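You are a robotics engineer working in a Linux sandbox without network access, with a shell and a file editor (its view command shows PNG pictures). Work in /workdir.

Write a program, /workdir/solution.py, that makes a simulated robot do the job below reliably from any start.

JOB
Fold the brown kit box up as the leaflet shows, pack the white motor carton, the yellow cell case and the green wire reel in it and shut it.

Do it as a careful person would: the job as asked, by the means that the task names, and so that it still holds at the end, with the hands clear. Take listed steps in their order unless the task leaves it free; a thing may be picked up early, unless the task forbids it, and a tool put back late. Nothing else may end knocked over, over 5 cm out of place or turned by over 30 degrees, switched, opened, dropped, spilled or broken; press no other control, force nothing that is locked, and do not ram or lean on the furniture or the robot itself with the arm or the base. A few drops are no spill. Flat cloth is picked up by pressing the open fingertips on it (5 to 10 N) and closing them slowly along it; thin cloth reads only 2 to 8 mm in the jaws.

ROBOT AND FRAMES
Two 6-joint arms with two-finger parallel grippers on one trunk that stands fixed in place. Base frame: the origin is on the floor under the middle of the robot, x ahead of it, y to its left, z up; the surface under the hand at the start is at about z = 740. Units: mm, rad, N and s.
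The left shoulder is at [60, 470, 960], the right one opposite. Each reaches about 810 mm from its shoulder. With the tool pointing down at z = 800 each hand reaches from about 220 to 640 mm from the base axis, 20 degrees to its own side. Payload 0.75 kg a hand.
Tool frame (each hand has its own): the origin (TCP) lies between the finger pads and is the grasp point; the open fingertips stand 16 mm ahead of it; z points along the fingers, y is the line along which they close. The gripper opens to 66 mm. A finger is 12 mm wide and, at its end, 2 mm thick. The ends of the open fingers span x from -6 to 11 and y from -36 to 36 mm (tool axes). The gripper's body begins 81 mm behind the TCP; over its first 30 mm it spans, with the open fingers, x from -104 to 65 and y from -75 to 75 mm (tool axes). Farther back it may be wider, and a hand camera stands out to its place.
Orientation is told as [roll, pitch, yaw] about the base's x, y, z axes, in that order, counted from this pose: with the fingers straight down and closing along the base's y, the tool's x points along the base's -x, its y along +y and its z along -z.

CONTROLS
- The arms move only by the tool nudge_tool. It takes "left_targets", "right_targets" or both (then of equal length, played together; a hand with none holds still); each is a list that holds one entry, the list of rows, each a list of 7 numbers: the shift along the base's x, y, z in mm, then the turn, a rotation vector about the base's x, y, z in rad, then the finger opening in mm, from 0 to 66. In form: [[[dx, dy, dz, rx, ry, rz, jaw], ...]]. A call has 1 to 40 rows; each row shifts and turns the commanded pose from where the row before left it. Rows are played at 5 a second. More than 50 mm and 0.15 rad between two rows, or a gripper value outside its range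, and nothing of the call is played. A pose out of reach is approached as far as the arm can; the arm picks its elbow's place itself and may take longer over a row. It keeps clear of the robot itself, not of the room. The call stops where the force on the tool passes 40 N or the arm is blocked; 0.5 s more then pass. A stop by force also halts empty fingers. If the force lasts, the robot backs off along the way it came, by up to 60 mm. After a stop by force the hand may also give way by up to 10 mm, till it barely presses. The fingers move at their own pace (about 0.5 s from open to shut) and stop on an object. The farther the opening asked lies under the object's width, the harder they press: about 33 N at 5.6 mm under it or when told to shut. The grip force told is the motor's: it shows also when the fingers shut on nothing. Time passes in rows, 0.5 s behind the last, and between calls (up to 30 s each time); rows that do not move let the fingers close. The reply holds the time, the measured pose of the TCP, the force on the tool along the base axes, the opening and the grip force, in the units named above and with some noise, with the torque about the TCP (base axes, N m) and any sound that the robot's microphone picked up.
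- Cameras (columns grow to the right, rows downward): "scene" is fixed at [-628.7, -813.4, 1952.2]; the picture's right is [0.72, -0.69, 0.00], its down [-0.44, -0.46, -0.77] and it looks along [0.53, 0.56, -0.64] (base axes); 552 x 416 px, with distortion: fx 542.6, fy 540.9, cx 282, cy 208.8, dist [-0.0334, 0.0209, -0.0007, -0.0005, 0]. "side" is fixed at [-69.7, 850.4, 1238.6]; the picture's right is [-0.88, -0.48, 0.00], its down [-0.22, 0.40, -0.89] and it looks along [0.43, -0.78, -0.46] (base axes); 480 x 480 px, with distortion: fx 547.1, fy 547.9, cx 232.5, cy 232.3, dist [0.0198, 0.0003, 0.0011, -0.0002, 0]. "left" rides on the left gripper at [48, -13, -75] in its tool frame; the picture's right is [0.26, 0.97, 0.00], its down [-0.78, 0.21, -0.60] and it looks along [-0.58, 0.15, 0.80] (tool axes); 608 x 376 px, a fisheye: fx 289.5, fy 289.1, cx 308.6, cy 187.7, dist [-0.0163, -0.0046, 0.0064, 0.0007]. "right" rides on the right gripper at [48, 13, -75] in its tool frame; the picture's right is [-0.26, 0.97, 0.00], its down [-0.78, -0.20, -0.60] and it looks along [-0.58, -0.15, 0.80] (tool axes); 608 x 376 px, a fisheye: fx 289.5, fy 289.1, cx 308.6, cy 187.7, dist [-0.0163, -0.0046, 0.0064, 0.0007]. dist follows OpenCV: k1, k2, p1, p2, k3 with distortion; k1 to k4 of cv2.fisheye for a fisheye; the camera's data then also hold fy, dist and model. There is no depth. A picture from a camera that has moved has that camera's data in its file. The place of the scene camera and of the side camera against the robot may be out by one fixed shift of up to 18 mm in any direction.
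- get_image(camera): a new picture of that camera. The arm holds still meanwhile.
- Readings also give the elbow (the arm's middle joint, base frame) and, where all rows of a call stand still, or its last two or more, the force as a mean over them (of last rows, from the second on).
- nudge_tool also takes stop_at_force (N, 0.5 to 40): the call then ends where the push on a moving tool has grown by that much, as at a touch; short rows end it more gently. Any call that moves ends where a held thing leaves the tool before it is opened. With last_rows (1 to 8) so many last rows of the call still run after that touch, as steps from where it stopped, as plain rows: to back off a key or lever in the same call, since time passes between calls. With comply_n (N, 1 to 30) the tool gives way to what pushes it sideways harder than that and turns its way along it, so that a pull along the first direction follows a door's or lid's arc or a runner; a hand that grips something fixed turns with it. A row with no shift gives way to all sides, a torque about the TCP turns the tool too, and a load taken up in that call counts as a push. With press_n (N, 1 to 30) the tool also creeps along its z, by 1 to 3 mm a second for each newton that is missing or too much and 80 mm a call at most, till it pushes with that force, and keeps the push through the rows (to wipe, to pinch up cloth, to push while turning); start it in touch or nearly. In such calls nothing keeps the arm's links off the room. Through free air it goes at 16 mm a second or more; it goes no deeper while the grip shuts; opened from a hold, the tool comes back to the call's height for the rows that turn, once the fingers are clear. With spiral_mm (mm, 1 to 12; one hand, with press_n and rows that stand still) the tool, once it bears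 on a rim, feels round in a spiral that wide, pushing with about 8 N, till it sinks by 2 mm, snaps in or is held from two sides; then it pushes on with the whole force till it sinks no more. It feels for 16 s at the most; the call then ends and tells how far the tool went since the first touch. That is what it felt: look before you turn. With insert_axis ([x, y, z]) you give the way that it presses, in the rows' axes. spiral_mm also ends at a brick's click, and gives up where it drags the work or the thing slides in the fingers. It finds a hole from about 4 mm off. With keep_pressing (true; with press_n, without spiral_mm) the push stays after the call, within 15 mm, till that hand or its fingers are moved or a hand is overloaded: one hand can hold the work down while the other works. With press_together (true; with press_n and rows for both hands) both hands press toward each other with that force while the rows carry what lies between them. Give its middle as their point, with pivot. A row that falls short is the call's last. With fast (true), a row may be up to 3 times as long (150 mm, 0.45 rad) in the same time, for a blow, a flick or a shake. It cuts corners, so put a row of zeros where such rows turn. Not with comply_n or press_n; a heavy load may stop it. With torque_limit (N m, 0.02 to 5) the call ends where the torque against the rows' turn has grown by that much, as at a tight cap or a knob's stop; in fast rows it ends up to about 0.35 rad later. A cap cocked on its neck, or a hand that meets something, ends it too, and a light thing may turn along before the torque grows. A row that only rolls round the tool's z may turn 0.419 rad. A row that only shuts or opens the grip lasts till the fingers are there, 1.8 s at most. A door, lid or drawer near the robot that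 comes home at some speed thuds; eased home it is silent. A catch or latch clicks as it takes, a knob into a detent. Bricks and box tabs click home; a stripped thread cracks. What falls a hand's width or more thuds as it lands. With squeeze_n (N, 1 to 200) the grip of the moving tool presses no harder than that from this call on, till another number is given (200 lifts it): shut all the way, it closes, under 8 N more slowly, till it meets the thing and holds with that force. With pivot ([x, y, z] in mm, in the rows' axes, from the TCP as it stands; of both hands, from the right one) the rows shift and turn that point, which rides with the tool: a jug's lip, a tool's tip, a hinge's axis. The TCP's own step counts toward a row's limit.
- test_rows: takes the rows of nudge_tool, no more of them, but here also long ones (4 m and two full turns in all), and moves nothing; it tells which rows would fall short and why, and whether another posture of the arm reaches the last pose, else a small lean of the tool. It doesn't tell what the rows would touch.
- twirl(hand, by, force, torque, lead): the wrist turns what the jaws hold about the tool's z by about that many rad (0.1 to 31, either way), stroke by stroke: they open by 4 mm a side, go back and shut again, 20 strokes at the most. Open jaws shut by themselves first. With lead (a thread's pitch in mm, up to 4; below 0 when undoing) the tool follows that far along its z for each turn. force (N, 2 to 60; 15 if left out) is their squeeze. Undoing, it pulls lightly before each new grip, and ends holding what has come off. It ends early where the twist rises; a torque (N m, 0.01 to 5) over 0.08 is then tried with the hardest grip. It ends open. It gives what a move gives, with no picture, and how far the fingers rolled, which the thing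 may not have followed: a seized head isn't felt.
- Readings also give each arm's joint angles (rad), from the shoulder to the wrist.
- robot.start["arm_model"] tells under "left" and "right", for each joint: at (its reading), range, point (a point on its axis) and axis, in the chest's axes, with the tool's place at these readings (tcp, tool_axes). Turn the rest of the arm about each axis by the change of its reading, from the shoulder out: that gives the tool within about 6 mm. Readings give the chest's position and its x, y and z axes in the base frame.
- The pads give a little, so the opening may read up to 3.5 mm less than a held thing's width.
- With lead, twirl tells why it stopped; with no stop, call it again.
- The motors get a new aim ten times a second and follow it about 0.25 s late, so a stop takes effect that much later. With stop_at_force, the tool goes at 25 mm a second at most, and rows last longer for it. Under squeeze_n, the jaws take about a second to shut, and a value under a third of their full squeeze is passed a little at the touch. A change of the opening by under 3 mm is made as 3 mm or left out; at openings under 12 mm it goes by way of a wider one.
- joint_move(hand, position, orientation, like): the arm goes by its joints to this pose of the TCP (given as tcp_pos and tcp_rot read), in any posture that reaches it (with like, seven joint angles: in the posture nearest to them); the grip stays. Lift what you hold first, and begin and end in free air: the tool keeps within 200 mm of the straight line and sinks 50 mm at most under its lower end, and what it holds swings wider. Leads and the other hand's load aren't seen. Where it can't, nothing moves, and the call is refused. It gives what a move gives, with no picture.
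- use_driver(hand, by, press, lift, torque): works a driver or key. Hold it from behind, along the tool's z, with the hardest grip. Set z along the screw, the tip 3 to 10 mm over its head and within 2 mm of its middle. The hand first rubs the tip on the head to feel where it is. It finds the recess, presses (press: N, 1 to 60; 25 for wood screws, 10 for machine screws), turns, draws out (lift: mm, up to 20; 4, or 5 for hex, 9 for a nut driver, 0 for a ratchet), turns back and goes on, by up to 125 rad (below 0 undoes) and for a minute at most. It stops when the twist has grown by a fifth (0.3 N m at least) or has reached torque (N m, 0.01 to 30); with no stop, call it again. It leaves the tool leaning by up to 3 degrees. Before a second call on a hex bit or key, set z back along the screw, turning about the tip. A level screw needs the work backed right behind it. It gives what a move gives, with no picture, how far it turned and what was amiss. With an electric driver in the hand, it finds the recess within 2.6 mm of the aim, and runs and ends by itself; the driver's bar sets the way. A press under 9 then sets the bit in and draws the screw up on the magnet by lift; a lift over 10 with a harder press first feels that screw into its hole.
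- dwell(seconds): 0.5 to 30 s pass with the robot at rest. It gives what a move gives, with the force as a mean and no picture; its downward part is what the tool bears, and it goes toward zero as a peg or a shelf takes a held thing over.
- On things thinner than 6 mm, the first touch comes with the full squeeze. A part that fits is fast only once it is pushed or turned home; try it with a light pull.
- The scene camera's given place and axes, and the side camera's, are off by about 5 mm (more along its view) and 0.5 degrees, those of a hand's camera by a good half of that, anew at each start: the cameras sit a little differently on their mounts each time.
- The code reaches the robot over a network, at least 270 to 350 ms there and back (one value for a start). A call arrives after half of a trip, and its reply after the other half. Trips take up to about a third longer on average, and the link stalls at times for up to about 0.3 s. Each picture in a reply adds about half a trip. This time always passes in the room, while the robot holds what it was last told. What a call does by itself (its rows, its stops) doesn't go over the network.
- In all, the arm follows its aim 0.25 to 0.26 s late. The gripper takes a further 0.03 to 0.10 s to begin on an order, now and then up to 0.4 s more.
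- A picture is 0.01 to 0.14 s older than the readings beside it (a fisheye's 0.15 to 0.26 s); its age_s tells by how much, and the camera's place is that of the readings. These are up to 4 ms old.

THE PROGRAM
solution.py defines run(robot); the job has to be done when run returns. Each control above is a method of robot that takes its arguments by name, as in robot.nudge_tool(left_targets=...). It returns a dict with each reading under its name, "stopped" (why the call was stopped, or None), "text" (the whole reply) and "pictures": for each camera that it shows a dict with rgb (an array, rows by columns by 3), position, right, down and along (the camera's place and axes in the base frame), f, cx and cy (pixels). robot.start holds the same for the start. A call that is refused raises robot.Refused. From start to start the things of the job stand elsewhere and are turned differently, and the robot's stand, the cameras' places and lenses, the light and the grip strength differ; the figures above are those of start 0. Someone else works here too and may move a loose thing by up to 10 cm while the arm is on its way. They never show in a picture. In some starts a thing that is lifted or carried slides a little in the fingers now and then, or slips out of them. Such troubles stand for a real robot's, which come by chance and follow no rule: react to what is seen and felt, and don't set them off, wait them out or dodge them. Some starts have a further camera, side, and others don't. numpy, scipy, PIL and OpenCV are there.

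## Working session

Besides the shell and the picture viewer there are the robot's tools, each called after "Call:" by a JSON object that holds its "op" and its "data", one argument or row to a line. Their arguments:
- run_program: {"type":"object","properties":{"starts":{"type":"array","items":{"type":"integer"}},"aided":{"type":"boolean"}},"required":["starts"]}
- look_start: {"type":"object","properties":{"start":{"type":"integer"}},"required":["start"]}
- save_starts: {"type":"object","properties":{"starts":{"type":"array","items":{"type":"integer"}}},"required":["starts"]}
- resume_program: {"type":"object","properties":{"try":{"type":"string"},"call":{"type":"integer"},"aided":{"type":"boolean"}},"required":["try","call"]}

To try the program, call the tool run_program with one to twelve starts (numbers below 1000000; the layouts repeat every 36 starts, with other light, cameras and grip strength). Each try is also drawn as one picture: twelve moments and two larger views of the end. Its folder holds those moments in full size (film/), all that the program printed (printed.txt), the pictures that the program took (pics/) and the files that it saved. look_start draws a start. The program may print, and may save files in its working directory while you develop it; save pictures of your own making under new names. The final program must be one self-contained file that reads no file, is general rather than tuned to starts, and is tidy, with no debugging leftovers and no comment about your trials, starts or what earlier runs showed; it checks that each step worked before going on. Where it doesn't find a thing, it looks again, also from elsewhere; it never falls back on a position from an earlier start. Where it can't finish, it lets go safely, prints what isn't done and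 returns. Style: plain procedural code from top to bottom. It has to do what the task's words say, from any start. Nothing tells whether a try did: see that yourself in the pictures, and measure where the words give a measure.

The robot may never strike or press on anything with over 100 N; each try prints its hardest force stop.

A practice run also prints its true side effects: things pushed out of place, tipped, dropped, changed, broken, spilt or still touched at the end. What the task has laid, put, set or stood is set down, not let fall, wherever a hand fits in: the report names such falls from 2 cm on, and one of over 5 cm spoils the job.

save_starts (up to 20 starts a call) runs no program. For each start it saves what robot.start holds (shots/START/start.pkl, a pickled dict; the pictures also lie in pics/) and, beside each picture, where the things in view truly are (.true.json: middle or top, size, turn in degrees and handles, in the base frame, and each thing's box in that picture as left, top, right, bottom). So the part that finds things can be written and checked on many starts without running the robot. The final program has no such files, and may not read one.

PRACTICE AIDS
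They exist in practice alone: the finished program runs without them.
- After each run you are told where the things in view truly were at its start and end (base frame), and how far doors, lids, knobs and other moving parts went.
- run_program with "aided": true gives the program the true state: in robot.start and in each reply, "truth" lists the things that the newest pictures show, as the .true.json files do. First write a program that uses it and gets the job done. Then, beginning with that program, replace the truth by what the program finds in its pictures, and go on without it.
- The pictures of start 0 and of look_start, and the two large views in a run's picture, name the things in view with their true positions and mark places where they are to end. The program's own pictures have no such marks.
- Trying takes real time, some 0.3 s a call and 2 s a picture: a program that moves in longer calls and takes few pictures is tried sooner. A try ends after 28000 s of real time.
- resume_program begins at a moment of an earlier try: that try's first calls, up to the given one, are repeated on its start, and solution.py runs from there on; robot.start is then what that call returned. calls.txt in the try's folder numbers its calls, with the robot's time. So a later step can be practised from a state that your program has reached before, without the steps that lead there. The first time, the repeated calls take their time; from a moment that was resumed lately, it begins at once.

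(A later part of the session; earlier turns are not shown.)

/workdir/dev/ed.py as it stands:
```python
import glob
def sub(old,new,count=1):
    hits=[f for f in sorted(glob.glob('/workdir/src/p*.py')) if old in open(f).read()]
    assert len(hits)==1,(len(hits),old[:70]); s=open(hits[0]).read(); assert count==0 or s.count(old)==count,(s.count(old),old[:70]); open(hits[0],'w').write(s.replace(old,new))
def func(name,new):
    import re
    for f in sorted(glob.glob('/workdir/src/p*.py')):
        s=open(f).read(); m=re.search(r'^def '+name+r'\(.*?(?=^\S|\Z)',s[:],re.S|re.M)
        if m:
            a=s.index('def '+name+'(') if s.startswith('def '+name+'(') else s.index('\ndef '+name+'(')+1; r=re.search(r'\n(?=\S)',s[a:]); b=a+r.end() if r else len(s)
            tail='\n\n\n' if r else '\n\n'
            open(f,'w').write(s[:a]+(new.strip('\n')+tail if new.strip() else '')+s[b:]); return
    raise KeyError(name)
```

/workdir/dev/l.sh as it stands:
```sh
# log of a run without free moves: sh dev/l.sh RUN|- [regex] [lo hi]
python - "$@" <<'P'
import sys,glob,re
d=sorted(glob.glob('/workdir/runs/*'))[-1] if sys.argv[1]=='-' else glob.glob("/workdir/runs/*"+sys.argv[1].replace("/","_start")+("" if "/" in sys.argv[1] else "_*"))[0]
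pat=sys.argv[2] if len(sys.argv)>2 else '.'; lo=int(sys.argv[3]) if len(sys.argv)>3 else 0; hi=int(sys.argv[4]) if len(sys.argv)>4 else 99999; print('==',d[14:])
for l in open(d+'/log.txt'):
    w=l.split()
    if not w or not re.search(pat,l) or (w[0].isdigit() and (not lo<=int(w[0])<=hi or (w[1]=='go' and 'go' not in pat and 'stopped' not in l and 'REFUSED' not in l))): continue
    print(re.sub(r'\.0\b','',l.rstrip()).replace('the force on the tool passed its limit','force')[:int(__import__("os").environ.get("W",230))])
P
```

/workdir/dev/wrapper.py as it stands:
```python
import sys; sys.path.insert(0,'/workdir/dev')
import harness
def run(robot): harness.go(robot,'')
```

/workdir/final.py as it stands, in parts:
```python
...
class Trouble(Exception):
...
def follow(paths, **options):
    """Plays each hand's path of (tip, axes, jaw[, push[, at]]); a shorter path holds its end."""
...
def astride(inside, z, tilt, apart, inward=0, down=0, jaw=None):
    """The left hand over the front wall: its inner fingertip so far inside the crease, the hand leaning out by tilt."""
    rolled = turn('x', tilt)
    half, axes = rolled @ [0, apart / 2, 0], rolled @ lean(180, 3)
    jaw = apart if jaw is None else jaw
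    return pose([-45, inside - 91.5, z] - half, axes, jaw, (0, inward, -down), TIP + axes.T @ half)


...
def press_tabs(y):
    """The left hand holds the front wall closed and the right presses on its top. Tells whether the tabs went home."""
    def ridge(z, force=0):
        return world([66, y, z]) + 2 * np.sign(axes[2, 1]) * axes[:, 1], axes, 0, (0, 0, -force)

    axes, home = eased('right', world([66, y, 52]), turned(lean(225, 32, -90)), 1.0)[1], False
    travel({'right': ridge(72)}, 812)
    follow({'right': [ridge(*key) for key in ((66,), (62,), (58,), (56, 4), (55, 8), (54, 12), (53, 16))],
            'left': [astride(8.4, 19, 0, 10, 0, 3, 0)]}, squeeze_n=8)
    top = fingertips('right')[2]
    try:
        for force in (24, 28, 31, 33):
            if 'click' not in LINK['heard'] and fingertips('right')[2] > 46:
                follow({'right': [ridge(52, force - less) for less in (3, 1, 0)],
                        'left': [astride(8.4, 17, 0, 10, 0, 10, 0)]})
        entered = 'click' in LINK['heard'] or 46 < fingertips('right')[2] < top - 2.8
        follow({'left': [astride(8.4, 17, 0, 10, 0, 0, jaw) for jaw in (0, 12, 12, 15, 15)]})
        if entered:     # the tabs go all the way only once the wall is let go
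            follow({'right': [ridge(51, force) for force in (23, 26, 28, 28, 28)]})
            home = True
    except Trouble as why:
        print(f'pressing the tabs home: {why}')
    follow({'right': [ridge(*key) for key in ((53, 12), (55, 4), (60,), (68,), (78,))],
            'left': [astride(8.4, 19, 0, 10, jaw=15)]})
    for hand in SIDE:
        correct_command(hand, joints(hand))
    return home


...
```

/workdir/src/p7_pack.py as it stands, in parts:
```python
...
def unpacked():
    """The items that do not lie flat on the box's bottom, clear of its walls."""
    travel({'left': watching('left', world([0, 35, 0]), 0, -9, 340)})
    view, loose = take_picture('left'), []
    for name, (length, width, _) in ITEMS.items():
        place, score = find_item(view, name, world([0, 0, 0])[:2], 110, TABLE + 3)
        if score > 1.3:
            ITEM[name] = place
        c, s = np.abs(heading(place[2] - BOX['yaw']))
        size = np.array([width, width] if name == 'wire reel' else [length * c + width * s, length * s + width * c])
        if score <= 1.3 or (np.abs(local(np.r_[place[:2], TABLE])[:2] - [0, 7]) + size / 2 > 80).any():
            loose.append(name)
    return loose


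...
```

```bash
cd /workdir/dev; cat > /tmp/e.py <<'E'
from ed import *
sub("        if score <= 1.3 or (np.abs(local","        if score <= 1.5 or (np.abs(local")
E
PYTHONPATH=. python /tmp/e.py; cd ..; W=250 sh dev/l.sh 113/7 "press_tabs|LOOK \('front|HEARD|roll_front" 300 560 | sed -E 's/ r\[[^]]*\]//g; s/ side\+.*//; s/stopped in row/STOP/; s/: force.*//; s/ d\[[^]]*\]//g' | head -70
```

```text
== 113_start7
362 roll_front:1082 l [-44.8 -77 40.2] F[4 -5 4] g44
364 roll_front:1082 l [-45.1 -79 23.8] F[8 -4 5] g22.3
368 roll_front:1084 r [-0.7 24.6 78.7] F[-0 0 -4] g0
370 roll_front:1092 l [-46.9 -87.5 23.2] F[-1 2 10] g9
374 press_tabs:1042 l [-46.8 -87.6 21.6] F[-2 1 8] g8.5 | r [65 -85.8 52.9] F[-2 -0 17] g0
376 press_tabs:1048 l [-47.1 -88.3 20.6] F[2 -2 15] g9 | r [64.3 -85.7 51.5] F[-4 -5 27] g0
378 press_tabs:1048 l [-47.1 -88.3 19.5] F[0 -0 13] g9.2 | r [64.5 -85.7 51.8] F[4 13 28] g0
380 press_tabs:1048 l [-46.7 -88.6 15.8] F[-0 0 10] g9.1 | r [64.6 -84.5 48.8] F[2 6 33] g0
382 press_tabs:1048 l [-46.9 -87.7 16.3] F[0 1 10] g9.1 | r [64.6 -84.6 49.1] F[3 11 34] g0
384 press_tabs:1051 l [-48.3 -87.3 19.6] F[-2 3 1] g12 STOP 3 (right hand)
386 press_tabs:1057 l [-42.5 -88.1 17.3] F[-9 8 -4] g15.1 | r [64.9 -85.5 78.3] F[-1 -2 -3] g0
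390 press_tabs:1042 l [-41.7 -88.3 16.8] F[6 -4 12] g8.5 | r [66 -88.9 49.9] F[3 9 16] g0
392 press_tabs:1048 l [-42.2 -88.5 17.3] F[9 -7 19] g8.5 | r [65.4 -88.7 49.2] F[1 5 26] g0
394 press_tabs:1048 l [-42.3 -88.9 16.8] F[9 -8 19] g8.5 | r [65.2 -89.2 49.9] F[2 5 32] g0
396 press_tabs:1048 l [-42.6 -88.6 17] F[8 -6 20] g8.5 | r [65.2 -89 49.8] F[2 9 36] g0
398 press_tabs:1048 l [-42.1 -88.1 17] F[3 -2 4] g8.5 | r [65 -89 50.3] F[-1 -3 5] g0 STOP 3 (right hand)
400 press_tabs:1057 l [-46.6 -88.2 19.2] F[-0 1 -3] g14.6 | r [65.5 -91.1 80.2] F[-2 -5 -4] g0
404 press_tabs:1042 l [-47.9 -88.5 20.6] F[1 -2 9] g9.2 | r [66.3 -93 51.1] F[6 13 17] g0
406 press_tabs:1048 l [-47.4 -89 16.3] F[-0 -0 11] g9.5 | r [65.8 -93.3 50] F[1 3 27] g0
408 press_tabs:1048 l [-45.9 -88.8 13.6] F[1 -1 10] g9.2 | r [65.4 -93.1 50.9] F[7 15 30] g0
410 press_tabs:1048 l [-45.6 -89.1 12.5] F[-0 -1 10] g9.1 | r [65.5 -92.8 49.5] F[3 6 37] g0
412 press_tabs:1048 l [-45.6 -89.1 12.5] F[1 -1 10] g9.2 | r [65.7 -93.1 49.8] F[2 3 37] g0
414 press_tabs:1051 l [-45.8 -89.4 12.5] F[2 -0 3] g9.2 STOP 1 (right hand)
416 press_tabs:1057 l [-43.9 -88.4 18.6] F[-6 5 -4] g15.1 | r [65.5 -94.6 79.5] F[-2 -4 -4] g0
420 press_tabs:1042 l [-44.3 -87.6 19.7] F[1 -2 8] g8.7 | r [65.8 -81.8 48.9] F[0 -0 16] g0.8
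422 press_tabs:1048 l [-44.1 -87.7 19.2] F[1 -2 18] g8.5 | r [64.9 -80.9 47.9] F[4 9 26] g1.3
424 press_tabs:1048 l [-44.2 -87.6 19.2] F[0 -1 17] g8.5 | r [64.8 -81 48.4] F[3 9 30] g1.5
426 press_tabs:1048 l [-44.6 -87.3 19.2] F[1 -1 18] g8.5 | r [64.7 -80.2 46.7] F[6 13 33] g2.2
428 press_tabs:1048 l [-44.8 -87.6 19.2] F[1 -0 1] g8.7 | r [64.6 -76.9 39.6] F[-5 -8 4] g0
430 press_tabs:1057 l [-44.3 -88.1 15.7] F[7 -7 2] g14.7 | r [66.8 -82.4 73.2] F[-1 -1 -4] g0
432 roll_front:1097 l [-45.3 -88.4 87.7] F[2 -0 -4] g49.8
434 roll_front:1099 r [65.6 -83.8 141] F[-0 1 -4] g0
442 LOOK ('front',) [440 41.4 180] err [-3.2 -0.5 0.3] front=91/89 top=84/93 inner=96/86
```

```bash
cd /workdir/dev; cat > /tmp/e.py <<'E'
from ed import *
sub("""        follow({'left': [astride(8.4, 17, 0, 10, 0, 0, jaw) for jaw in (0, 12, 12, 15, 15)]})""",
"""        follow({'left': [astride(8.4, 17, 0, 10, 0, 0, jaw) for jaw in (0, 12, 12, 15, 15)], 'right': [ridge(52, 24)]})""")
E
PYTHONPATH=. python /tmp/e.py; python dry.py | tail -1; cd ..; awk 'length>120' final.py; cp dev/wrapper.py solution.py
```

```text
raise_lid 1152 ['aim hands 20 rail f-']
Traceback (most recent call last):
  File "/workdir/dev/dry.py", line 39, in <module>
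    F.LINK['seen']=dict(F.BOX); F.look(); F.fold_tray(); F.crease_lid(); F.pack(); F.shut(); print('ok',m.n,'calls',round(m.t))
                                                                                   ~~~~~~^^
  File "/workdir/final.py", line 1477, in shut
    work('shutting the lid', is_shut, step, ['back'], 9)
    ~~~~^^^^^^^^^^^^^^^^^^^^^^^^^^^^^^^^^^^^^^^^^^^^^^^^
  File "/workdir/final.py", line 1408, in work
    raise Trouble(f'{what} did not work')
final.Trouble: shutting the lid did not work
```

Call:
{"op": "run_program", "data": {
  "starts": [13,14,15,16,17,18,19,20,21,22],
  "aided": true
}}

```text
start 13: the program ran to its end; ended at 1329 s after 716 calls; force stops 0; side effects: none; picture: runs/120_start13/film.png
truly, at the start (base frame, mm): brown kit box middle [424.0, -4.0, 741.0], turned 172.0 degrees; white motor carton middle [397.0, 407.0, 755.0], turned -170.0 degrees; brown kit box inside top [424.0, -6.0, 743.0], turned 172.0 degrees; yellow cell case middle [402.0, -403.0, 751.0], turned 171.0 degrees; green wire reel middle [285.0, 298.0, 754.0], turned -109.0 degrees; brown kit box right back ear middle [299.0, -105.0, 741.0], turned to 0.0 degrees (shut 90.0, open 0.0); brown kit box back wall middle [409.0, -120.0, 741.0], turned to -0.0 degrees (shut 90.0, open 0.0); brown kit box right side middle [314.0, 10.0, 741.0], turned to 0.0 degrees (shut 90.0, open 0.0); brown kit box right lid wing middle [294.0, -220.0, 741.0], turned to 0.0 degrees (shut 90.0, open 0.0); brown kit box right front ear middle [330.0, 127.0, 741.0], turned to -0.0 degrees (shut 90.0, open 0.0); brown kit box lid middle [395.0, -230.0, 741.0], turned to 0.0 degrees (shut 90.0, open 0.0); brown kit box left back ear middle [519.0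, -134.0, 741.0], turned to 0.0 degrees (shut 90.0, open 0.0); brown kit box left side middle [535.0, -19.0, 741.0], turned to 0.0 degrees (shut 90.0, open 0.0); brown kit box front wall middle [440.0, 111.0, 741.0], turned to -0.0 degrees (shut 90.0, open 0.0); brown kit box wall top middle [443.0, 139.0, 741.0], turned to -0.0 degrees (shut 90.0, open 0.0); brown kit box inner wall middle [447.0, 166.0, 741.0], turned to 0.0 degrees (shut 90.0, open 0.0)
truly, at the end (base frame, mm): brown kit box middle [457.0, 23.0, 741.0], turned 92.0 degrees; white motor carton middle [472.0, 56.0, 758.0], turned 1.0 degrees; brown kit box inside top [455.0, 23.0, 743.0], turned 92.0 degrees; yellow cell case middle [475.0, -10.0, 754.0], turned 1.0 degrees; green wire reel middle [403.0, 23.0, 757.0], turned -78.0 degrees; brown kit box right lid wing middle [452.0, 105.0, 769.0], turned to 88.0 degrees (shut 90.0, open 0.0); brown kit box right side middle [454.0, 109.0, 766.0], turned to 90.6 degrees (shut 90.0, open 0.0); brown kit box left lid wing middle [456.0, -60.0, 769.0], turned to 88.1 degrees (shut 90.0, open 0.0); brown kit box left side middle [459.0, -63.0, 766.0], turned to 91.2 degrees (shut 90.0, open 0.0); brown kit box right back ear middle [367.0, 79.0, 766.0], turned to 89.6 degrees (shut 90.0, open 0.0); brown kit box left back ear middle [370.0, -38.0, 765.0], turned to 89.6 degrees (shut 90.0, open 0.0); brown kit box right front ear middle [544.0, 82.0, 766.0], turned to 89.6 degrees (shut 90.0, open 0.0); brown kit box lid middle [451.0, 23.0, 788.0], turned to 92.0 degrees (shut 90.0, open 0.0); brown kit box left front ear middle [547.0, -31.0, 765.0], turned to 89.6 degrees (shut 90.0, open 0.0); brown kit box back wall middle [365.0, 20.0, 766.0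], turned to 89.4 degrees (shut 90.0, open 0.0); brown kit box wall top middle [545.0, 25.0, 791.0], turned to 86.5 degrees (shut 90.0, open 0.0)
truly, parts that move: brown kit box right back ear turns from 90 (shut) to 0 (open) degrees: 0 at the start, -76.5 to 154.1 on the way, 89.6 at the end; brown kit box back wall turns from 90 (shut) to 0 (open) degrees: -0 at the start, -2.2 to 90.5 on the way, 89.4 at the end; brown kit box right side turns from 90 (shut) to 0 (open) degrees: 0 at the start, 0 to 160.3 on the way, 90.6 at the end; brown kit box right lid wing turns from 90 (shut) to 0 (open) degrees: 0 at the start, 0 to 134.4 on the way, 88 at the end; brown kit box right front ear turns from 90 (shut) to 0 (open) degrees: -0 at the start, -76.5 to 154.3 on the way, 89.6 at the end; brown kit box lid turns from 90 (shut) to 0 (open) degrees: 0 at the start, -1.1 to 92.1 on the way, 92 at the end; brown kit box left back ear turns from 90 (shut) to 0 (open) degrees: 0 at the start, -75.5 to 154.5 on the way, 89.6 at the end; brown kit box left side turns from 90 (shut) to 0 (open) degrees: 0 at the start, 0 to 160.1 on the way, 91.2 at the end
folding the wing+ panel: the wing+ panel slipped from the fingers
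The box is folded, packed and shut.

start 14: the program ran to its end; ended at 1425 s after 782 calls; force stops 0; side effects: none; picture: runs/120_start14/film.png
truly, at the start (base frame, mm): brown kit box middle [398.0, -18.0, 741.0], turned 173.0 degrees; white motor carton middle [512.0, 276.0, 755.0], turned -154.0 degrees; brown kit box inside top [398.0, -20.0, 743.0], turned 173.0 degrees; yellow cell case middle [334.0, -409.0, 751.0], turned -22.0 degrees; green wire reel middle [361.0, 366.0, 754.0], turned 20.0 degrees; brown kit box back wall middle [385.0, -133.0, 741.0], turned to -0.0 degrees (shut 90.0, open 0.0); brown kit box right back ear middle [274.0, -120.0, 741.0], turned to 0.0 degrees (shut 90.0, open 0.0); brown kit box right front ear middle [301.0, 111.0, 741.0], turned to -0.0 degrees (shut 90.0, open 0.0); brown kit box inner wall middle [418.0, 153.0, 741.0], turned to 0.0 degrees (shut 90.0, open 0.0); brown kit box wall top middle [415.0, 125.0, 741.0], turned to -0.0 degrees (shut 90.0, open 0.0); brown kit box front wall middle [411.0, 98.0, 741.0], turned to -0.0 degrees (shut 90.0, open 0.0); brown kit box lid middle [372.0, -244.0, 741.0], turned to 0.0 degrees (shut 90.0, open 0.0); brown kit box right lid wing middle [271.0, -235.0, 741.0], turned to 0.0 degrees (shut 90.0, open 0.0); brown kit box right side middle [288.0, -5.0, 741.0], turned to 0.0 degrees (shut 90.0, open 0.0); brown kit box left back ear middle [495.0, -146.0, 741.0], turned to 0.0 degrees (shut 90.0, open 0.0); brown kit box left lid wing middle [472.0, -259.0, 741.0], turned to 0.0 degrees (shut 90.0, open 0.0)
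truly, at the end (base frame, mm): brown kit box middle [464.0, 13.0, 741.0], turned 92.0 degrees; white motor carton middle [480.0, 46.0, 758.0], turned 2.0 degrees; brown kit box inside top [462.0, 13.0, 743.0], turned 92.0 degrees; yellow cell case middle [479.0, -22.0, 754.0], turned -179.0 degrees; green wire reel middle [411.0, 12.0, 757.0], turned 37.0 degrees; brown kit box right lid wing middle [459.0, 96.0, 769.0], turned to 88.0 degrees (shut 90.0, open 0.0); brown kit box right side middle [462.0, 99.0, 766.0], turned to 90.7 degrees (shut 90.0, open 0.0); brown kit box left lid wing middle [464.0, -69.0, 769.0], turned to 88.1 degrees (shut 90.0, open 0.0); brown kit box left side middle [466.0, -73.0, 766.0], turned to 91.3 degrees (shut 90.0, open 0.0); brown kit box right back ear middle [374.0, 70.0, 766.0], turned to 89.6 degrees (shut 90.0, open 0.0); brown kit box left back ear middle [377.0, -48.0, 765.0], turned to 89.6 degrees (shut 90.0, open 0.0); brown kit box right front ear middle [551.0, 72.0, 766.0], turned to 89.6 degrees (shut 90.0, open 0.0); brown kit box lid middle [459.0, 13.0, 788.0], turned to 91.7 degrees (shut 90.0, open 0.0); box leaflet middle [707.0, -140.0, 873.0], turned -93.0 degrees; brown kit box left front ear middle [554.0, -41.0, 765.0], turned to 89.6 degrees (shut 90.0, open 0.0); brown kit box back wall middle [372.0, 11.0, 766.0], turned to 89.9 degrees (shut 90.0, open 0.0)
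truly, parts that move: brown kit box back wall turns from 90 (shut) to 0 (open) degrees: -0 at the start, -2.2 to 90.5 on the way, 89.9 at the end; brown kit box right back ear turns from 90 (shut) to 0 (open) degrees: 0 at the start, -76.5 to 154.4 on the way, 89.6 at the end; brown kit box right front ear turns from 90 (shut) to 0 (open) degrees: -0 at the start, -76.6 to 154.4 on the way, 89.6 at the end; brown kit box inner wall turns from 90 (shut) to 0 (open) degrees: 0 at the start, 0 to 138.5 on the way, 93.4 at the end; brown kit box wall top turns from 90 (shut) to 0 (open) degrees: -0 at the start, -0.1 to 91.4 on the way, 85.7 at the end; brown kit box front wall turns from 90 (shut) to 0 (open) degrees: -0 at the start, -4.6 to 90.7 on the way, 89.4 at the end; brown kit box lid turns from 90 (shut) to 0 (open) degrees: 0 at the start, -1.1 to 91.8 on the way, 91.7 at the end; brown kit box right lid wing turns from 90 (shut) to 0 (open) degrees: 0 at the start, 0 to 130.3 on the way, 88 at the end
folding the side+ panel: the side+ panel slipped from the fingers
folding the side+ panel: the side+ panel slipped from the fingers
folding the side+ panel: the side+ panel slipped from the fingers
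folding the side+ panel: the side+ panel slipped from the fingers
The box is folded, packed and shut.

start 15: the program ran to its end; ended at 1298 s after 705 calls; force stops 0; side effects: none; picture: runs/120_start15/film.png
truly, at the start (base frame, mm): brown kit box middle [447.0, 88.0, 741.0], turned 151.0 degrees; white motor carton middle [394.0, 409.0, 755.0], turned 170.0 degrees; brown kit box inside top [446.0, 86.0, 743.0], turned 151.0 degrees; yellow cell case middle [354.0, -367.0, 751.0], turned -137.0 degrees; green wire reel middle [368.0, 298.0, 754.0], turned -73.0 degrees; brown kit box back wall middle [390.0, -14.0, 741.0], turned to -0.0 degrees (shut 90.0, open 0.0); brown kit box lid middle [336.0, -111.0, 741.0], turned to 0.0 degrees (shut 90.0, open 0.0); brown kit box right back ear middle [293.0, 41.0, 741.0], turned to 0.0 degrees (shut 90.0, open 0.0); brown kit box right lid wing middle [246.0, -64.0, 741.0], turned to 0.0 degrees (shut 90.0, open 0.0); brown kit box left back ear middle [487.0, -68.0, 741.0], turned to 0.0 degrees (shut 90.0, open 0.0); brown kit box left lid wing middle [422.0, -163.0, 741.0], turned to 0.0 degrees (shut 90.0, open 0.0); brown kit box right front ear middle [407.0, 244.0, 741.0], turned to -0.0 degrees (shut 90.0, open 0.0); brown kit box lid flap middle [284.0, -204.0, 741.0], turned to 0.0 degrees (shut 90.0, open 0.0); brown kit box right side middle [349.0, 142.0, 741.0], turned to 0.0 degrees (shut 90.0, open 0.0); brown kit box inner wall middle [530.0, 237.0, 741.0], turned to 0.0 degrees (shut 90.0, open 0.0); brown kit box left side middle [544.0, 33.0, 741.0], turned to 0.0 degrees (shut 90.0, open 0.0)
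truly, at the end (base frame, mm): brown kit box middle [465.0, 11.0, 741.0], turned 92.0 degrees; white motor carton middle [481.0, 44.0, 758.0], turned 1.0 degrees; brown kit box inside top [464.0, 11.0, 743.0], turned 92.0 degrees; yellow cell case middle [480.0, -24.0, 754.0], turned 2.0 degrees; green wire reel middle [411.0, 11.0, 757.0], turned -26.0 degrees; brown kit box right lid wing middle [460.0, 93.0, 770.0], turned to 88.0 degrees (shut 90.0, open 0.0); brown kit box left lid wing middle [465.0, -72.0, 770.0], turned to 88.1 degrees (shut 90.0, open 0.0); brown kit box right side middle [462.0, 97.0, 766.0], turned to 90.5 degrees (shut 90.0, open 0.0); brown kit box left side middle [468.0, -75.0, 766.0], turned to 91.3 degrees (shut 90.0, open 0.0); brown kit box left back ear middle [379.0, -51.0, 765.0], turned to 89.5 degrees (shut 90.0, open 0.0); brown kit box right back ear middle [375.0, 66.0, 766.0], turned to 89.5 degrees (shut 90.0, open 0.0); brown kit box right front ear middle [552.0, 71.0, 766.0], turned to 89.6 degrees (shut 90.0, open 0.0); brown kit box lid middle [459.0, 10.0, 790.0], turned to 91.8 degrees (shut 90.0, open 0.0); brown kit box left front ear middle [556.0, -43.0, 765.0], turned to 89.6 degrees (shut 90.0, open 0.0); brown kit box back wall middle [373.0, 8.0, 766.0], turned to 88.9 degrees (shut 90.0, open 0.0); brown kit box wall top middle [554.0, 14.0, 791.0], turned to 86.7 degrees (shut 90.0, open 0.0)
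truly, parts that move: brown kit box back wall turns from 90 (shut) to 0 (open) degrees: -0 at the start, -2.2 to 90.5 on the way, 88.9 at the end; brown kit box lid turns from 90 (shut) to 0 (open) degrees: 0 at the start, -1.1 to 92 on the way, 91.8 at the end; brown kit box right back ear turns from 90 (shut) to 0 (open) degrees: 0 at the start, -71.4 to 154.5 on the way, 89.5 at the end; brown kit box right lid wing turns from 90 (shut) to 0 (open) degrees: 0 at the start, 0 to 131.2 on the way, 88 at the end; brown kit box left back ear turns from 90 (shut) to 0 (open) degrees: 0 at the start, -73.3 to 155.1 on the way, 89.5 at the end; brown kit box left lid wing turns from 90 (shut) to 0 (open) degrees: 0 at the start, 0 to 135.7 on the way, 88.1 at the end; brown kit box right front ear turns from 90 (shut) to 0 (open) degrees: -0 at the start, -71.5 to 154.5 on the way, 89.6 at the end; brown kit box lid flap turns from 90 (shut) to 0 (open) degrees: 0 at the start, 0 to 168.3 on the way, 97.2 at the end
folding the wing+ panel: a finger is caught short of the wing+ panel
The box is folded, packed and shut.

start 16: the program ran to its end; ended at 1268 s after 675 calls; force stops 0; side effects: none; picture: runs/120_start16/film.png
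truly, at the start (base frame, mm): brown kit box middle [477.0, 26.0, 741.0], turned -178.0 degrees; white motor carton middle [307.0, 267.0, 755.0], turned 98.0 degrees; brown kit box inside top [477.0, 25.0, 743.0], turned -178.0 degrees; yellow cell case middle [329.0, -467.0, 751.0], turned 97.0 degrees; green wire reel middle [425.0, 259.0, 754.0], turned 21.0 degrees; brown kit box right back ear middle [369.0, -92.0, 741.0], turned to 0.0 degrees (shut 90.0, open 0.0); brown kit box right lid wing middle [382.0, -207.0, 741.0], turned to 0.0 degrees (shut 90.0, open 0.0); brown kit box right front ear middle [362.0, 141.0, 741.0], turned to -0.0 degrees (shut 90.0, open 0.0); brown kit box back wall middle [480.0, -90.0, 741.0], turned to -0.0 degrees (shut 90.0, open 0.0); brown kit box right side middle [366.0, 23.0, 741.0], turned to 0.0 degrees (shut 90.0, open 0.0); brown kit box lid middle [483.0, -201.0, 741.0], turned to 0.0 degrees (shut 90.0, open 0.0); brown kit box front wall middle [473.0, 143.0, 741.0], turned to -0.0 degrees (shut 90.0, open 0.0); brown kit box wall top middle [473.0, 171.0, 741.0], turned to -0.0 degrees (shut 90.0, open 0.0); brown kit box inner wall middle [472.0, 198.0, 741.0], turned to 0.0 degrees (shut 90.0, open 0.0); brown kit box lid flap middle [487.0, -307.0, 741.0], turned to 0.0 degrees (shut 90.0, open 0.0); brown kit box left lid wing middle [585.0, -201.0, 741.0], turned to 0.0 degrees (shut 90.0, open 0.0)
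truly, at the end (base frame, mm): brown kit box middle [454.0, 16.0, 741.0], turned 92.0 degrees; white motor carton middle [467.0, 49.0, 758.0], turned 2.0 degrees; brown kit box inside top [452.0, 16.0, 743.0], turned 92.0 degrees; yellow cell case middle [469.0, -17.0, 754.0], turned -178.0 degrees; green wire reel middle [399.0, 16.0, 757.0], turned 68.0 degrees; brown kit box right lid wing middle [449.0, 99.0, 769.0], turned to 88.0 degrees (shut 90.0, open 0.0); brown kit box right side middle [451.0, 103.0, 766.0], turned to 90.6 degrees (shut 90.0, open 0.0); brown kit box left lid wing middle [454.0, -66.0, 769.0], turned to 88.1 degrees (shut 90.0, open 0.0); brown kit box left side middle [456.0, -70.0, 766.0], turned to 91.3 degrees (shut 90.0, open 0.0); brown kit box left back ear middle [367.0, -45.0, 765.0], turned to 89.6 degrees (shut 90.0, open 0.0); brown kit box right back ear middle [363.0, 72.0, 766.0], turned to 89.6 degrees (shut 90.0, open 0.0); brown kit box right front ear middle [540.0, 76.0, 766.0], turned to 89.6 degrees (shut 90.0, open 0.0); brown kit box lid middle [449.0, 16.0, 788.0], turned to 91.9 degrees (shut 90.0, open 0.0); brown kit box left front ear middle [544.0, -37.0, 765.0], turned to 89.6 degrees (shut 90.0, open 0.0); brown kit box back wall middle [362.0, 13.0, 766.0], turned to 89.7 degrees (shut 90.0, open 0.0); brown kit box wall top middle [542.0, 19.0, 791.0], turned to 86.9 degrees (shut 90.0, open 0.0)
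truly, parts that move: brown kit box right back ear turns from 90 (shut) to 0 (open) degrees: 0 at the start, -72.1 to 154.8 on the way, 89.6 at the end; brown kit box right lid wing turns from 90 (shut) to 0 (open) degrees: 0 at the start, 0 to 132.9 on the way, 88 at the end; brown kit box right front ear turns from 90 (shut) to 0 (open) degrees: -0 at the start, -72.1 to 155.1 on the way, 89.6 at the end; brown kit box back wall turns from 90 (shut) to 0 (open) degrees: -0 at the start, -2.3 to 90.5 on the way, 89.7 at the end; brown kit box right side turns from 90 (shut) to 0 (open) degrees: 0 at the start, 0 to 159 on the way, 90.6 at the end; brown kit box lid turns from 90 (shut) to 0 (open) degrees: 0 at the start, -1.1 to 91.9 on the way, 91.9 at the end; brown kit box front wall turns from 90 (shut) to 0 (open) degrees: -0 at the start, -4.2 to 90.7 on the way, 89.4 at the end; brown kit box wall top turns from 90 (shut) to 0 (open) degrees: -0 at the start, -0 to 92.8 on the way, 86.9 at the end
The box is folded, packed and shut.

start 17: the program ran to its end; ended at 1225 s after 646 calls; force stops 0; side effects: none; picture: runs/120_start17/film.png
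truly, at the start (base frame, mm): brown kit box middle [399.0, 87.0, 741.0], turned 161.0 degrees; white motor carton middle [550.0, 373.0, 755.0], turned -135.0 degrees; brown kit box inside top [398.0, 85.0, 743.0], turned 161.0 degrees; yellow cell case middle [480.0, -291.0, 751.0], turned -75.0 degrees; green wire reel middle [351.0, 408.0, 754.0], turned 50.0 degrees; brown kit box back wall middle [361.0, -23.0, 741.0], turned to -0.0 degrees (shut 90.0, open 0.0); brown kit box lid middle [326.0, -128.0, 741.0], turned to 0.0 degrees (shut 90.0, open 0.0); brown kit box left back ear middle [467.0, -58.0, 741.0], turned to 0.0 degrees (shut 90.0, open 0.0); brown kit box right back ear middle [256.0, 13.0, 741.0], turned to 0.0 degrees (shut 90.0, open 0.0); brown kit box left lid wing middle [420.0, -164.0, 741.0], turned to 0.0 degrees (shut 90.0, open 0.0); brown kit box right lid wing middle [229.0, -99.0, 741.0], turned to 0.0 degrees (shut 90.0, open 0.0); brown kit box inner wall middle [454.0, 250.0, 741.0], turned to 0.0 degrees (shut 90.0, open 0.0); brown kit box wall top middle [445.0, 224.0, 741.0], turned to -0.0 degrees (shut 90.0, open 0.0); brown kit box front wall middle [436.0, 197.0, 741.0], turned to -0.0 degrees (shut 90.0, open 0.0); brown kit box right front ear middle [331.0, 234.0, 741.0], turned to -0.0 degrees (shut 90.0, open 0.0); brown kit box lid flap middle [291.0, -229.0, 741.0], turned to 0.0 degrees (shut 90.0, open 0.0)
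truly, at the end (base frame, mm): brown kit box middle [464.0, 9.0, 741.0], turned 91.0 degrees; white motor carton middle [481.0, 43.0, 758.0], turned 1.0 degrees; brown kit box inside top [462.0, 9.0, 743.0], turned 91.0 degrees; yellow cell case middle [481.0, -24.0, 754.0], turned 0.0 degrees; green wire reel middle [411.0, 10.0, 757.0], turned 66.0 degrees; brown kit box right side middle [463.0, 96.0, 766.0], turned to 90.6 degrees (shut 90.0, open 0.0); brown kit box right lid wing middle [461.0, 92.0, 769.0], turned to 88.0 degrees (shut 90.0, open 0.0); brown kit box left lid wing middle [462.0, -73.0, 769.0], turned to 88.1 degrees (shut 90.0, open 0.0); brown kit box left side middle [465.0, -77.0, 766.0], turned to 91.3 degrees (shut 90.0, open 0.0); brown kit box right back ear middle [375.0, 67.0, 766.0], turned to 89.6 degrees (shut 90.0, open 0.0); brown kit box left back ear middle [376.0, -50.0, 765.0], turned to 89.6 degrees (shut 90.0, open 0.0); brown kit box right front ear middle [552.0, 67.0, 766.0], turned to 89.6 degrees (shut 90.0, open 0.0); brown kit box lid middle [459.0, 9.0, 788.0], turned to 91.9 degrees (shut 90.0, open 0.0); brown kit box left front ear middle [553.0, -46.0, 765.0], turned to 89.6 degrees (shut 90.0, open 0.0); brown kit box back wall middle [372.0, 9.0, 766.0], turned to 89.9 degrees (shut 90.0, open 0.0); brown kit box wall top middle [552.0, 10.0, 791.0], turned to 85.1 degrees (shut 90.0, open 0.0)
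truly, parts that move: brown kit box back wall turns from 90 (shut) to 0 (open) degrees: -0 at the start, -2.3 to 90.5 on the way, 89.9 at the end; brown kit box lid turns from 90 (shut) to 0 (open) degrees: 0 at the start, -1.1 to 91.9 on the way, 91.9 at the end; brown kit box left back ear turns from 90 (shut) to 0 (open) degrees: 0 at the start, -74.2 to 155.7 on the way, 89.6 at the end; brown kit box right back ear turns from 90 (shut) to 0 (open) degrees: 0 at the start, -72 to 154.9 on the way, 89.6 at the end; brown kit box left lid wing turns from 90 (shut) to 0 (open) degrees: 0 at the start, 0 to 136 on the way, 88.1 at the end; brown kit box right lid wing turns from 90 (shut) to 0 (open) degrees: 0 at the start, 0 to 135.9 on the way, 88 at the end; brown kit box inner wall turns from 90 (shut) to 0 (open) degrees: 0 at the start, 0 to 139.6 on the way, 94 at the end; brown kit box wall top turns from 90 (shut) to 0 (open) degrees: -0 at the start, -0.1 to 90.1 on the way, 85.1 at the end
The box is folded, packed and shut.

start 18: the program ran to its end; ended at 1492 s after 783 calls; force stops 1, the hardest at 40 N; side effects: none; picture: runs/120_start18/film.png
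truly, at the start (base frame, mm): brown kit box middle [417.0, 59.0, 741.0], turned 147.0 degrees; white motor carton middle [590.0, 256.0, 755.0], turned 127.0 degrees; brown kit box inside top [416.0, 58.0, 743.0], turned 147.0 degrees; yellow cell case middle [433.0, -475.0, 751.0], turned 100.0 degrees; green wire reel middle [323.0, 306.0, 754.0], turned 72.0 degrees; brown kit box lid middle [292.0, -131.0, 741.0], turned to 0.0 degrees (shut 90.0, open 0.0); brown kit box left lid wing middle [375.0, -189.0, 741.0], turned to 0.0 degrees (shut 90.0, open 0.0); brown kit box back wall middle [353.0, -38.0, 741.0], turned to -0.0 degrees (shut 90.0, open 0.0); brown kit box left back ear middle [446.0, -98.0, 741.0], turned to 0.0 degrees (shut 90.0, open 0.0); brown kit box right side middle [324.0, 120.0, 741.0], turned to 0.0 degrees (shut 90.0, open 0.0); brown kit box right lid wing middle [206.0, -78.0, 741.0], turned to 0.0 degrees (shut 90.0, open 0.0); brown kit box lid flap middle [234.0, -220.0, 741.0], turned to 0.0 degrees (shut 90.0, open 0.0); brown kit box right front ear middle [389.0, 218.0, 741.0], turned to -0.0 degrees (shut 90.0, open 0.0); brown kit box right back ear middle [261.0, 23.0, 741.0], turned to 0.0 degrees (shut 90.0, open 0.0); brown kit box front wall middle [481.0, 156.0, 741.0], turned to -0.0 degrees (shut 90.0, open 0.0); brown kit box left side middle [510.0, -2.0, 741.0], turned to 0.0 degrees (shut 90.0, open 0.0)
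truly, at the end (base frame, mm): brown kit box middle [458.0, 13.0, 741.0], turned 90.0 degrees; white motor carton middle [473.0, 45.0, 758.0], turned 0.0 degrees; brown kit box inside top [456.0, 13.0, 743.0], turned 90.0 degrees; yellow cell case middle [473.0, -20.0, 754.0], turned 0.0 degrees; green wire reel middle [401.0, 14.0, 757.0], turned 88.0 degrees; brown kit box right lid wing middle [455.0, 96.0, 769.0], turned to 88.0 degrees (shut 90.0, open 0.0); brown kit box right side middle [458.0, 99.0, 766.0], turned to 90.5 degrees (shut 90.0, open 0.0); brown kit box left lid wing middle [456.0, -70.0, 769.0], turned to 88.1 degrees (shut 90.0, open 0.0); brown kit box left side middle [458.0, -73.0, 766.0], turned to 91.3 degrees (shut 90.0, open 0.0); brown kit box right back ear middle [369.0, 71.0, 766.0], turned to 89.6 degrees (shut 90.0, open 0.0); brown kit box left back ear middle [370.0, -46.0, 765.0], turned to 89.6 degrees (shut 90.0, open 0.0); brown kit box right front ear middle [546.0, 70.0, 766.0], turned to 89.6 degrees (shut 90.0, open 0.0); brown kit box lid middle [453.0, 13.0, 788.0], turned to 91.9 degrees (shut 90.0, open 0.0); brown kit box left front ear middle [547.0, -44.0, 765.0], turned to 89.6 degrees (shut 90.0, open 0.0); brown kit box back wall middle [366.0, 13.0, 766.0], turned to 89.7 degrees (shut 90.0, open 0.0); brown kit box wall top middle [546.0, 13.0, 791.0], turned to 85.5 degrees (shut 90.0, open 0.0)
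truly, parts that move: brown kit box lid turns from 90 (shut) to 0 (open) degrees: 0 at the start, -1.1 to 92 on the way, 91.9 at the end; brown kit box left lid wing turns from 90 (shut) to 0 (open) degrees: 0 at the start, 0 to 138.5 on the way, 88.1 at the end; brown kit box back wall turns from 90 (shut) to 0 (open) degrees: -0 at the start, -2.2 to 90.5 on the way, 89.7 at the end; brown kit box left back ear turns from 90 (shut) to 0 (open) degrees: 0 at the start, -76.5 to 155.8 on the way, 89.6 at the end; brown kit box right side turns from 90 (shut) to 0 (open) degrees: 0 at the start, 0 to 159 on the way, 90.5 at the end; brown kit box right lid wing turns from 90 (shut) to 0 (open) degrees: 0 at the start, 0 to 130.2 on the way, 88 at the end; brown kit box lid flap turns from 90 (shut) to 0 (open) degrees: 0 at the start, 0 to 168.7 on the way, 98 at the end; brown kit box right front ear turns from 90 (shut) to 0 (open) degrees: -0 at the start, -72.2 to 154.9 on the way, 89.6 at the end
folding the side- panel: stopped in row 26 (right hand): the force on the tool passed its limit at 40 N (the readings are from after the stop); the commanded pose is now the measured one
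folding the side- panel: the side- panel slipped from the fingers
folding the side- panel: the side- panel slipped from the fingers
folding the side- panel: the side- panel slipped from the fingers
The box is folded, packed and shut.

start 19: the program ran to its end; ended at 1280 s after 679 calls; force stops 0; side effects: none; picture: runs/120_start19/film.png
truly, at the start (base frame, mm): brown kit box middle [347.0, 132.0, 741.0], turned -177.0 degrees; white motor carton middle [327.0, 372.0, 755.0], turned 163.0 degrees; brown kit box inside top [347.0, 130.0, 743.0], turned -177.0 degrees; yellow cell case middle [319.0, -289.0, 751.0], turned 30.0 degrees; green wire reel middle [347.0, 499.0, 754.0], turned 62.0 degrees; brown kit box right back ear middle [241.0, 11.0, 741.0], turned to 0.0 degrees (shut 90.0, open 0.0); brown kit box back wall middle [352.0, 16.0, 741.0], turned to -0.0 degrees (shut 90.0, open 0.0); brown kit box right lid wing middle [257.0, -103.0, 741.0], turned to 0.0 degrees (shut 90.0, open 0.0); brown kit box lid middle [358.0, -95.0, 741.0], turned to 0.0 degrees (shut 90.0, open 0.0); brown kit box inner wall middle [339.0, 303.0, 741.0], turned to 0.0 degrees (shut 90.0, open 0.0); brown kit box right side middle [236.0, 126.0, 741.0], turned to 0.0 degrees (shut 90.0, open 0.0); brown kit box wall top middle [340.0, 276.0, 741.0], turned to -0.0 degrees (shut 90.0, open 0.0); brown kit box left back ear middle [463.0, 21.0, 741.0], turned to 0.0 degrees (shut 90.0, open 0.0); brown kit box front wall middle [341.0, 248.0, 741.0], turned to -0.0 degrees (shut 90.0, open 0.0); brown kit box left lid wing middle [459.0, -94.0, 741.0], turned to 0.0 degrees (shut 90.0, open 0.0); brown kit box left front ear middle [452.0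, 254.0, 741.0], turned to -0.0 degrees (shut 90.0, open 0.0)
truly, at the end (base frame, mm): brown kit box middle [455.0, 16.0, 741.0], turned 92.0 degrees; white motor carton middle [470.0, 48.0, 758.0], turned 2.0 degrees; brown kit box inside top [454.0, 16.0, 743.0], turned 92.0 degrees; yellow cell case middle [469.0, -15.0, 754.0], turned -178.0 degrees; green wire reel middle [400.0, 15.0, 757.0], turned 63.0 degrees; brown kit box right side middle [453.0, 102.0, 766.0], turned to 90.9 degrees (shut 90.0, open 0.0); brown kit box right lid wing middle [451.0, 98.0, 768.0], turned to 88.0 degrees (shut 90.0, open 0.0); brown kit box left lid wing middle [455.0, -67.0, 768.0], turned to 88.1 degrees (shut 90.0, open 0.0); brown kit box left side middle [458.0, -70.0, 766.0], turned to 91.3 degrees (shut 90.0, open 0.0); brown kit box right back ear middle [365.0, 72.0, 766.0], turned to 89.7 degrees (shut 90.0, open 0.0); brown kit box left back ear middle [369.0, -45.0, 765.0], turned to 89.7 degrees (shut 90.0, open 0.0); brown kit box right front ear middle [542.0, 75.0, 766.0], turned to 89.6 degrees (shut 90.0, open 0.0); brown kit box lid middle [450.0, 15.0, 788.0], turned to 91.7 degrees (shut 90.0, open 0.0); brown kit box left front ear middle [545.0, -39.0, 765.0], turned to 89.6 degrees (shut 90.0, open 0.0); brown kit box back wall middle [364.0, 13.0, 766.0], turned to 90.1 degrees (shut 90.0, open 0.0); brown kit box wall top middle [544.0, 18.0, 791.0], turned to 86.4 degrees (shut 90.0, open 0.0)
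truly, parts that move: brown kit box right back ear turns from 90 (shut) to 0 (open) degrees: 0 at the start, -74.2 to 155.3 on the way, 89.7 at the end; brown kit box back wall turns from 90 (shut) to 0 (open) degrees: -0 at the start, -2.2 to 90.5 on the way, 90.1 at the end; brown kit box right lid wing turns from 90 (shut) to 0 (open) degrees: 0 at the start, 0 to 126.5 on the way, 88 at the end; brown kit box lid turns from 90 (shut) to 0 (open) degrees: 0 at the start, -1.1 to 91.8 on the way, 91.7 at the end; brown kit box inner wall turns from 90 (shut) to 0 (open) degrees: 0 at the start, 0 to 139.6 on the way, 92.8 at the end; brown kit box right side turns from 90 (shut) to 0 (open) degrees: 0 at the start, 0 to 159.6 on the way, 90.9 at the end; brown kit box wall top turns from 90 (shut) to 0 (open) degrees: -0 at the start, -0.3 to 92.2 on the way, 86.4 at the end; brown kit box left back ear turns from 90 (shut) to 0 (open) degrees: 0 at the start, -75.6 to 155.8 on the way, 89.7 at the end
The box is folded, packed and shut.

start 20: the program ran to its end; ended at 1236 s after 678 calls; force stops 0; side effects: none; picture: runs/120_start20/film.png
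truly, at the start (base frame, mm): brown kit box middle [470.0, 195.0, 741.0], turned 156.0 degrees; white motor carton middle [656.0, 337.0, 755.0], turned 106.0 degrees; brown kit box inside top [469.0, 194.0, 743.0], turned 156.0 degrees; yellow cell case middle [459.0, -307.0, 751.0], turned -147.0 degrees; green wire reel middle [365.0, 370.0, 754.0], turned -65.0 degrees; brown kit box right lid wing middle [283.0, 26.0, 741.0], turned to 0.0 degrees (shut 90.0, open 0.0); brown kit box lid middle [377.0, -12.0, 741.0], turned to 0.0 degrees (shut 90.0, open 0.0); brown kit box lid flap middle [333.0, -109.0, 741.0], turned to 0.0 degrees (shut 90.0, open 0.0); brown kit box right back ear middle [321.0, 135.0, 741.0], turned to 0.0 degrees (shut 90.0, open 0.0); brown kit box back wall middle [422.0, 89.0, 741.0], turned to -0.0 degrees (shut 90.0, open 0.0); brown kit box right front ear middle [417.0, 348.0, 741.0], turned to -0.0 degrees (shut 90.0, open 0.0); brown kit box left lid wing middle [468.0, -57.0, 741.0], turned to 0.0 degrees (shut 90.0, open 0.0); brown kit box right side middle [368.0, 241.0, 741.0], turned to 0.0 degrees (shut 90.0, open 0.0); brown kit box wall top middle [529.0, 327.0, 741.0], turned to -0.0 degrees (shut 90.0, open 0.0); brown kit box front wall middle [517.0, 301.0, 741.0], turned to -0.0 degrees (shut 90.0, open 0.0); brown kit box inner wall middle [540.0, 352.0, 741.0], turned to 0.0 degrees (shut 90.0, open 0.0)
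truly, at the end (base frame, mm): brown kit box middle [399.0, 165.0, 742.0], turned -180.0 degrees; white motor carton middle [593.0, 428.0, 755.0], turned 178.0 degrees; brown kit box inside top [399.0, 164.0, 743.0], turned -180.0 degrees; yellow cell case middle [460.0, -388.0, 751.0], turned 179.0 degrees; green wire reel middle [356.0, 457.0, 754.0], turned -51.0 degrees; brown kit box wall top middle [398.0, 254.0, 791.0], turned to 88.1 degrees (shut 90.0, open 0.0); brown kit box front wall middle [398.0, 257.0, 766.0], turned to 89.4 degrees (shut 90.0, open 0.0); brown kit box inner wall middle [398.0, 250.0, 767.0], turned to 91.1 degrees (shut 90.0, open 0.0); brown kit box left front ear middle [455.0, 254.0, 765.0], turned to 89.6 degrees (shut 90.0, open 0.0); brown kit box right front ear middle [341.0, 254.0, 766.0], turned to 89.6 degrees (shut 90.0, open 0.0); brown kit box left side middle [485.0, 166.0, 766.0], turned to 91.3 degrees (shut 90.0, open 0.0); brown kit box right side middle [312.0, 165.0, 766.0], turned to 90.7 degrees (shut 90.0, open 0.0); brown kit box lid flap middle [401.0, -168.0, 742.0], turned to 0.3 degrees (shut 90.0, open 0.0); brown kit box left back ear middle [458.0, 77.0, 765.0], turned to 88.6 degrees (shut 90.0, open 0.0); brown kit box right back ear middle [340.0, 76.0, 766.0], turned to 88.0 degrees (shut 90.0, open 0.0); brown kit box right lid wing middle [317.0, -66.0, 761.0], turned to 86.7 degrees (shut 90.0, open 0.0)
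truly, parts that move: brown kit box right lid wing turns from 90 (shut) to 0 (open) degrees: 0 at the start, 0 to 145.3 on the way, 86.7 at the end; brown kit box lid turns from 90 (shut) to 0 (open) degrees: 0 at the start, -0.7 to 0.6 on the way, 0.1 at the end; brown kit box lid flap turns from 90 (shut) to 0 (open) degrees: 0 at the start, 0 to 0.3 on the way, 0.3 at the end; brown kit box right back ear turns from 90 (shut) to 0 (open) degrees: 0 at the start, -76.1 to 154.8 on the way, 88 at the end; brown kit box back wall turns from 90 (shut) to 0 (open) degrees: -0 at the start, -1.3 to 1.6 on the way, -0.1 at the end; brown kit box right front ear turns from 90 (shut) to 0 (open) degrees: -0 at the start, -76.2 to 153.8 on the way, 89.6 at the end; brown kit box left lid wing turns from 90 (shut) to 0 (open) degrees: 0 at the start, 0 to 0.5 on the way, 0.5 at the end; brown kit box right side turns from 90 (shut) to 0 (open) degrees: 0 at the start, 0 to 160.2 on the way, 90.7 at the end
Not done: folding the wing+ panel did not work.

start 21: the program ran to its end; ended at 1253 s after 685 calls; force stops 0; side effects: none; picture: runs/120_start21/film.png
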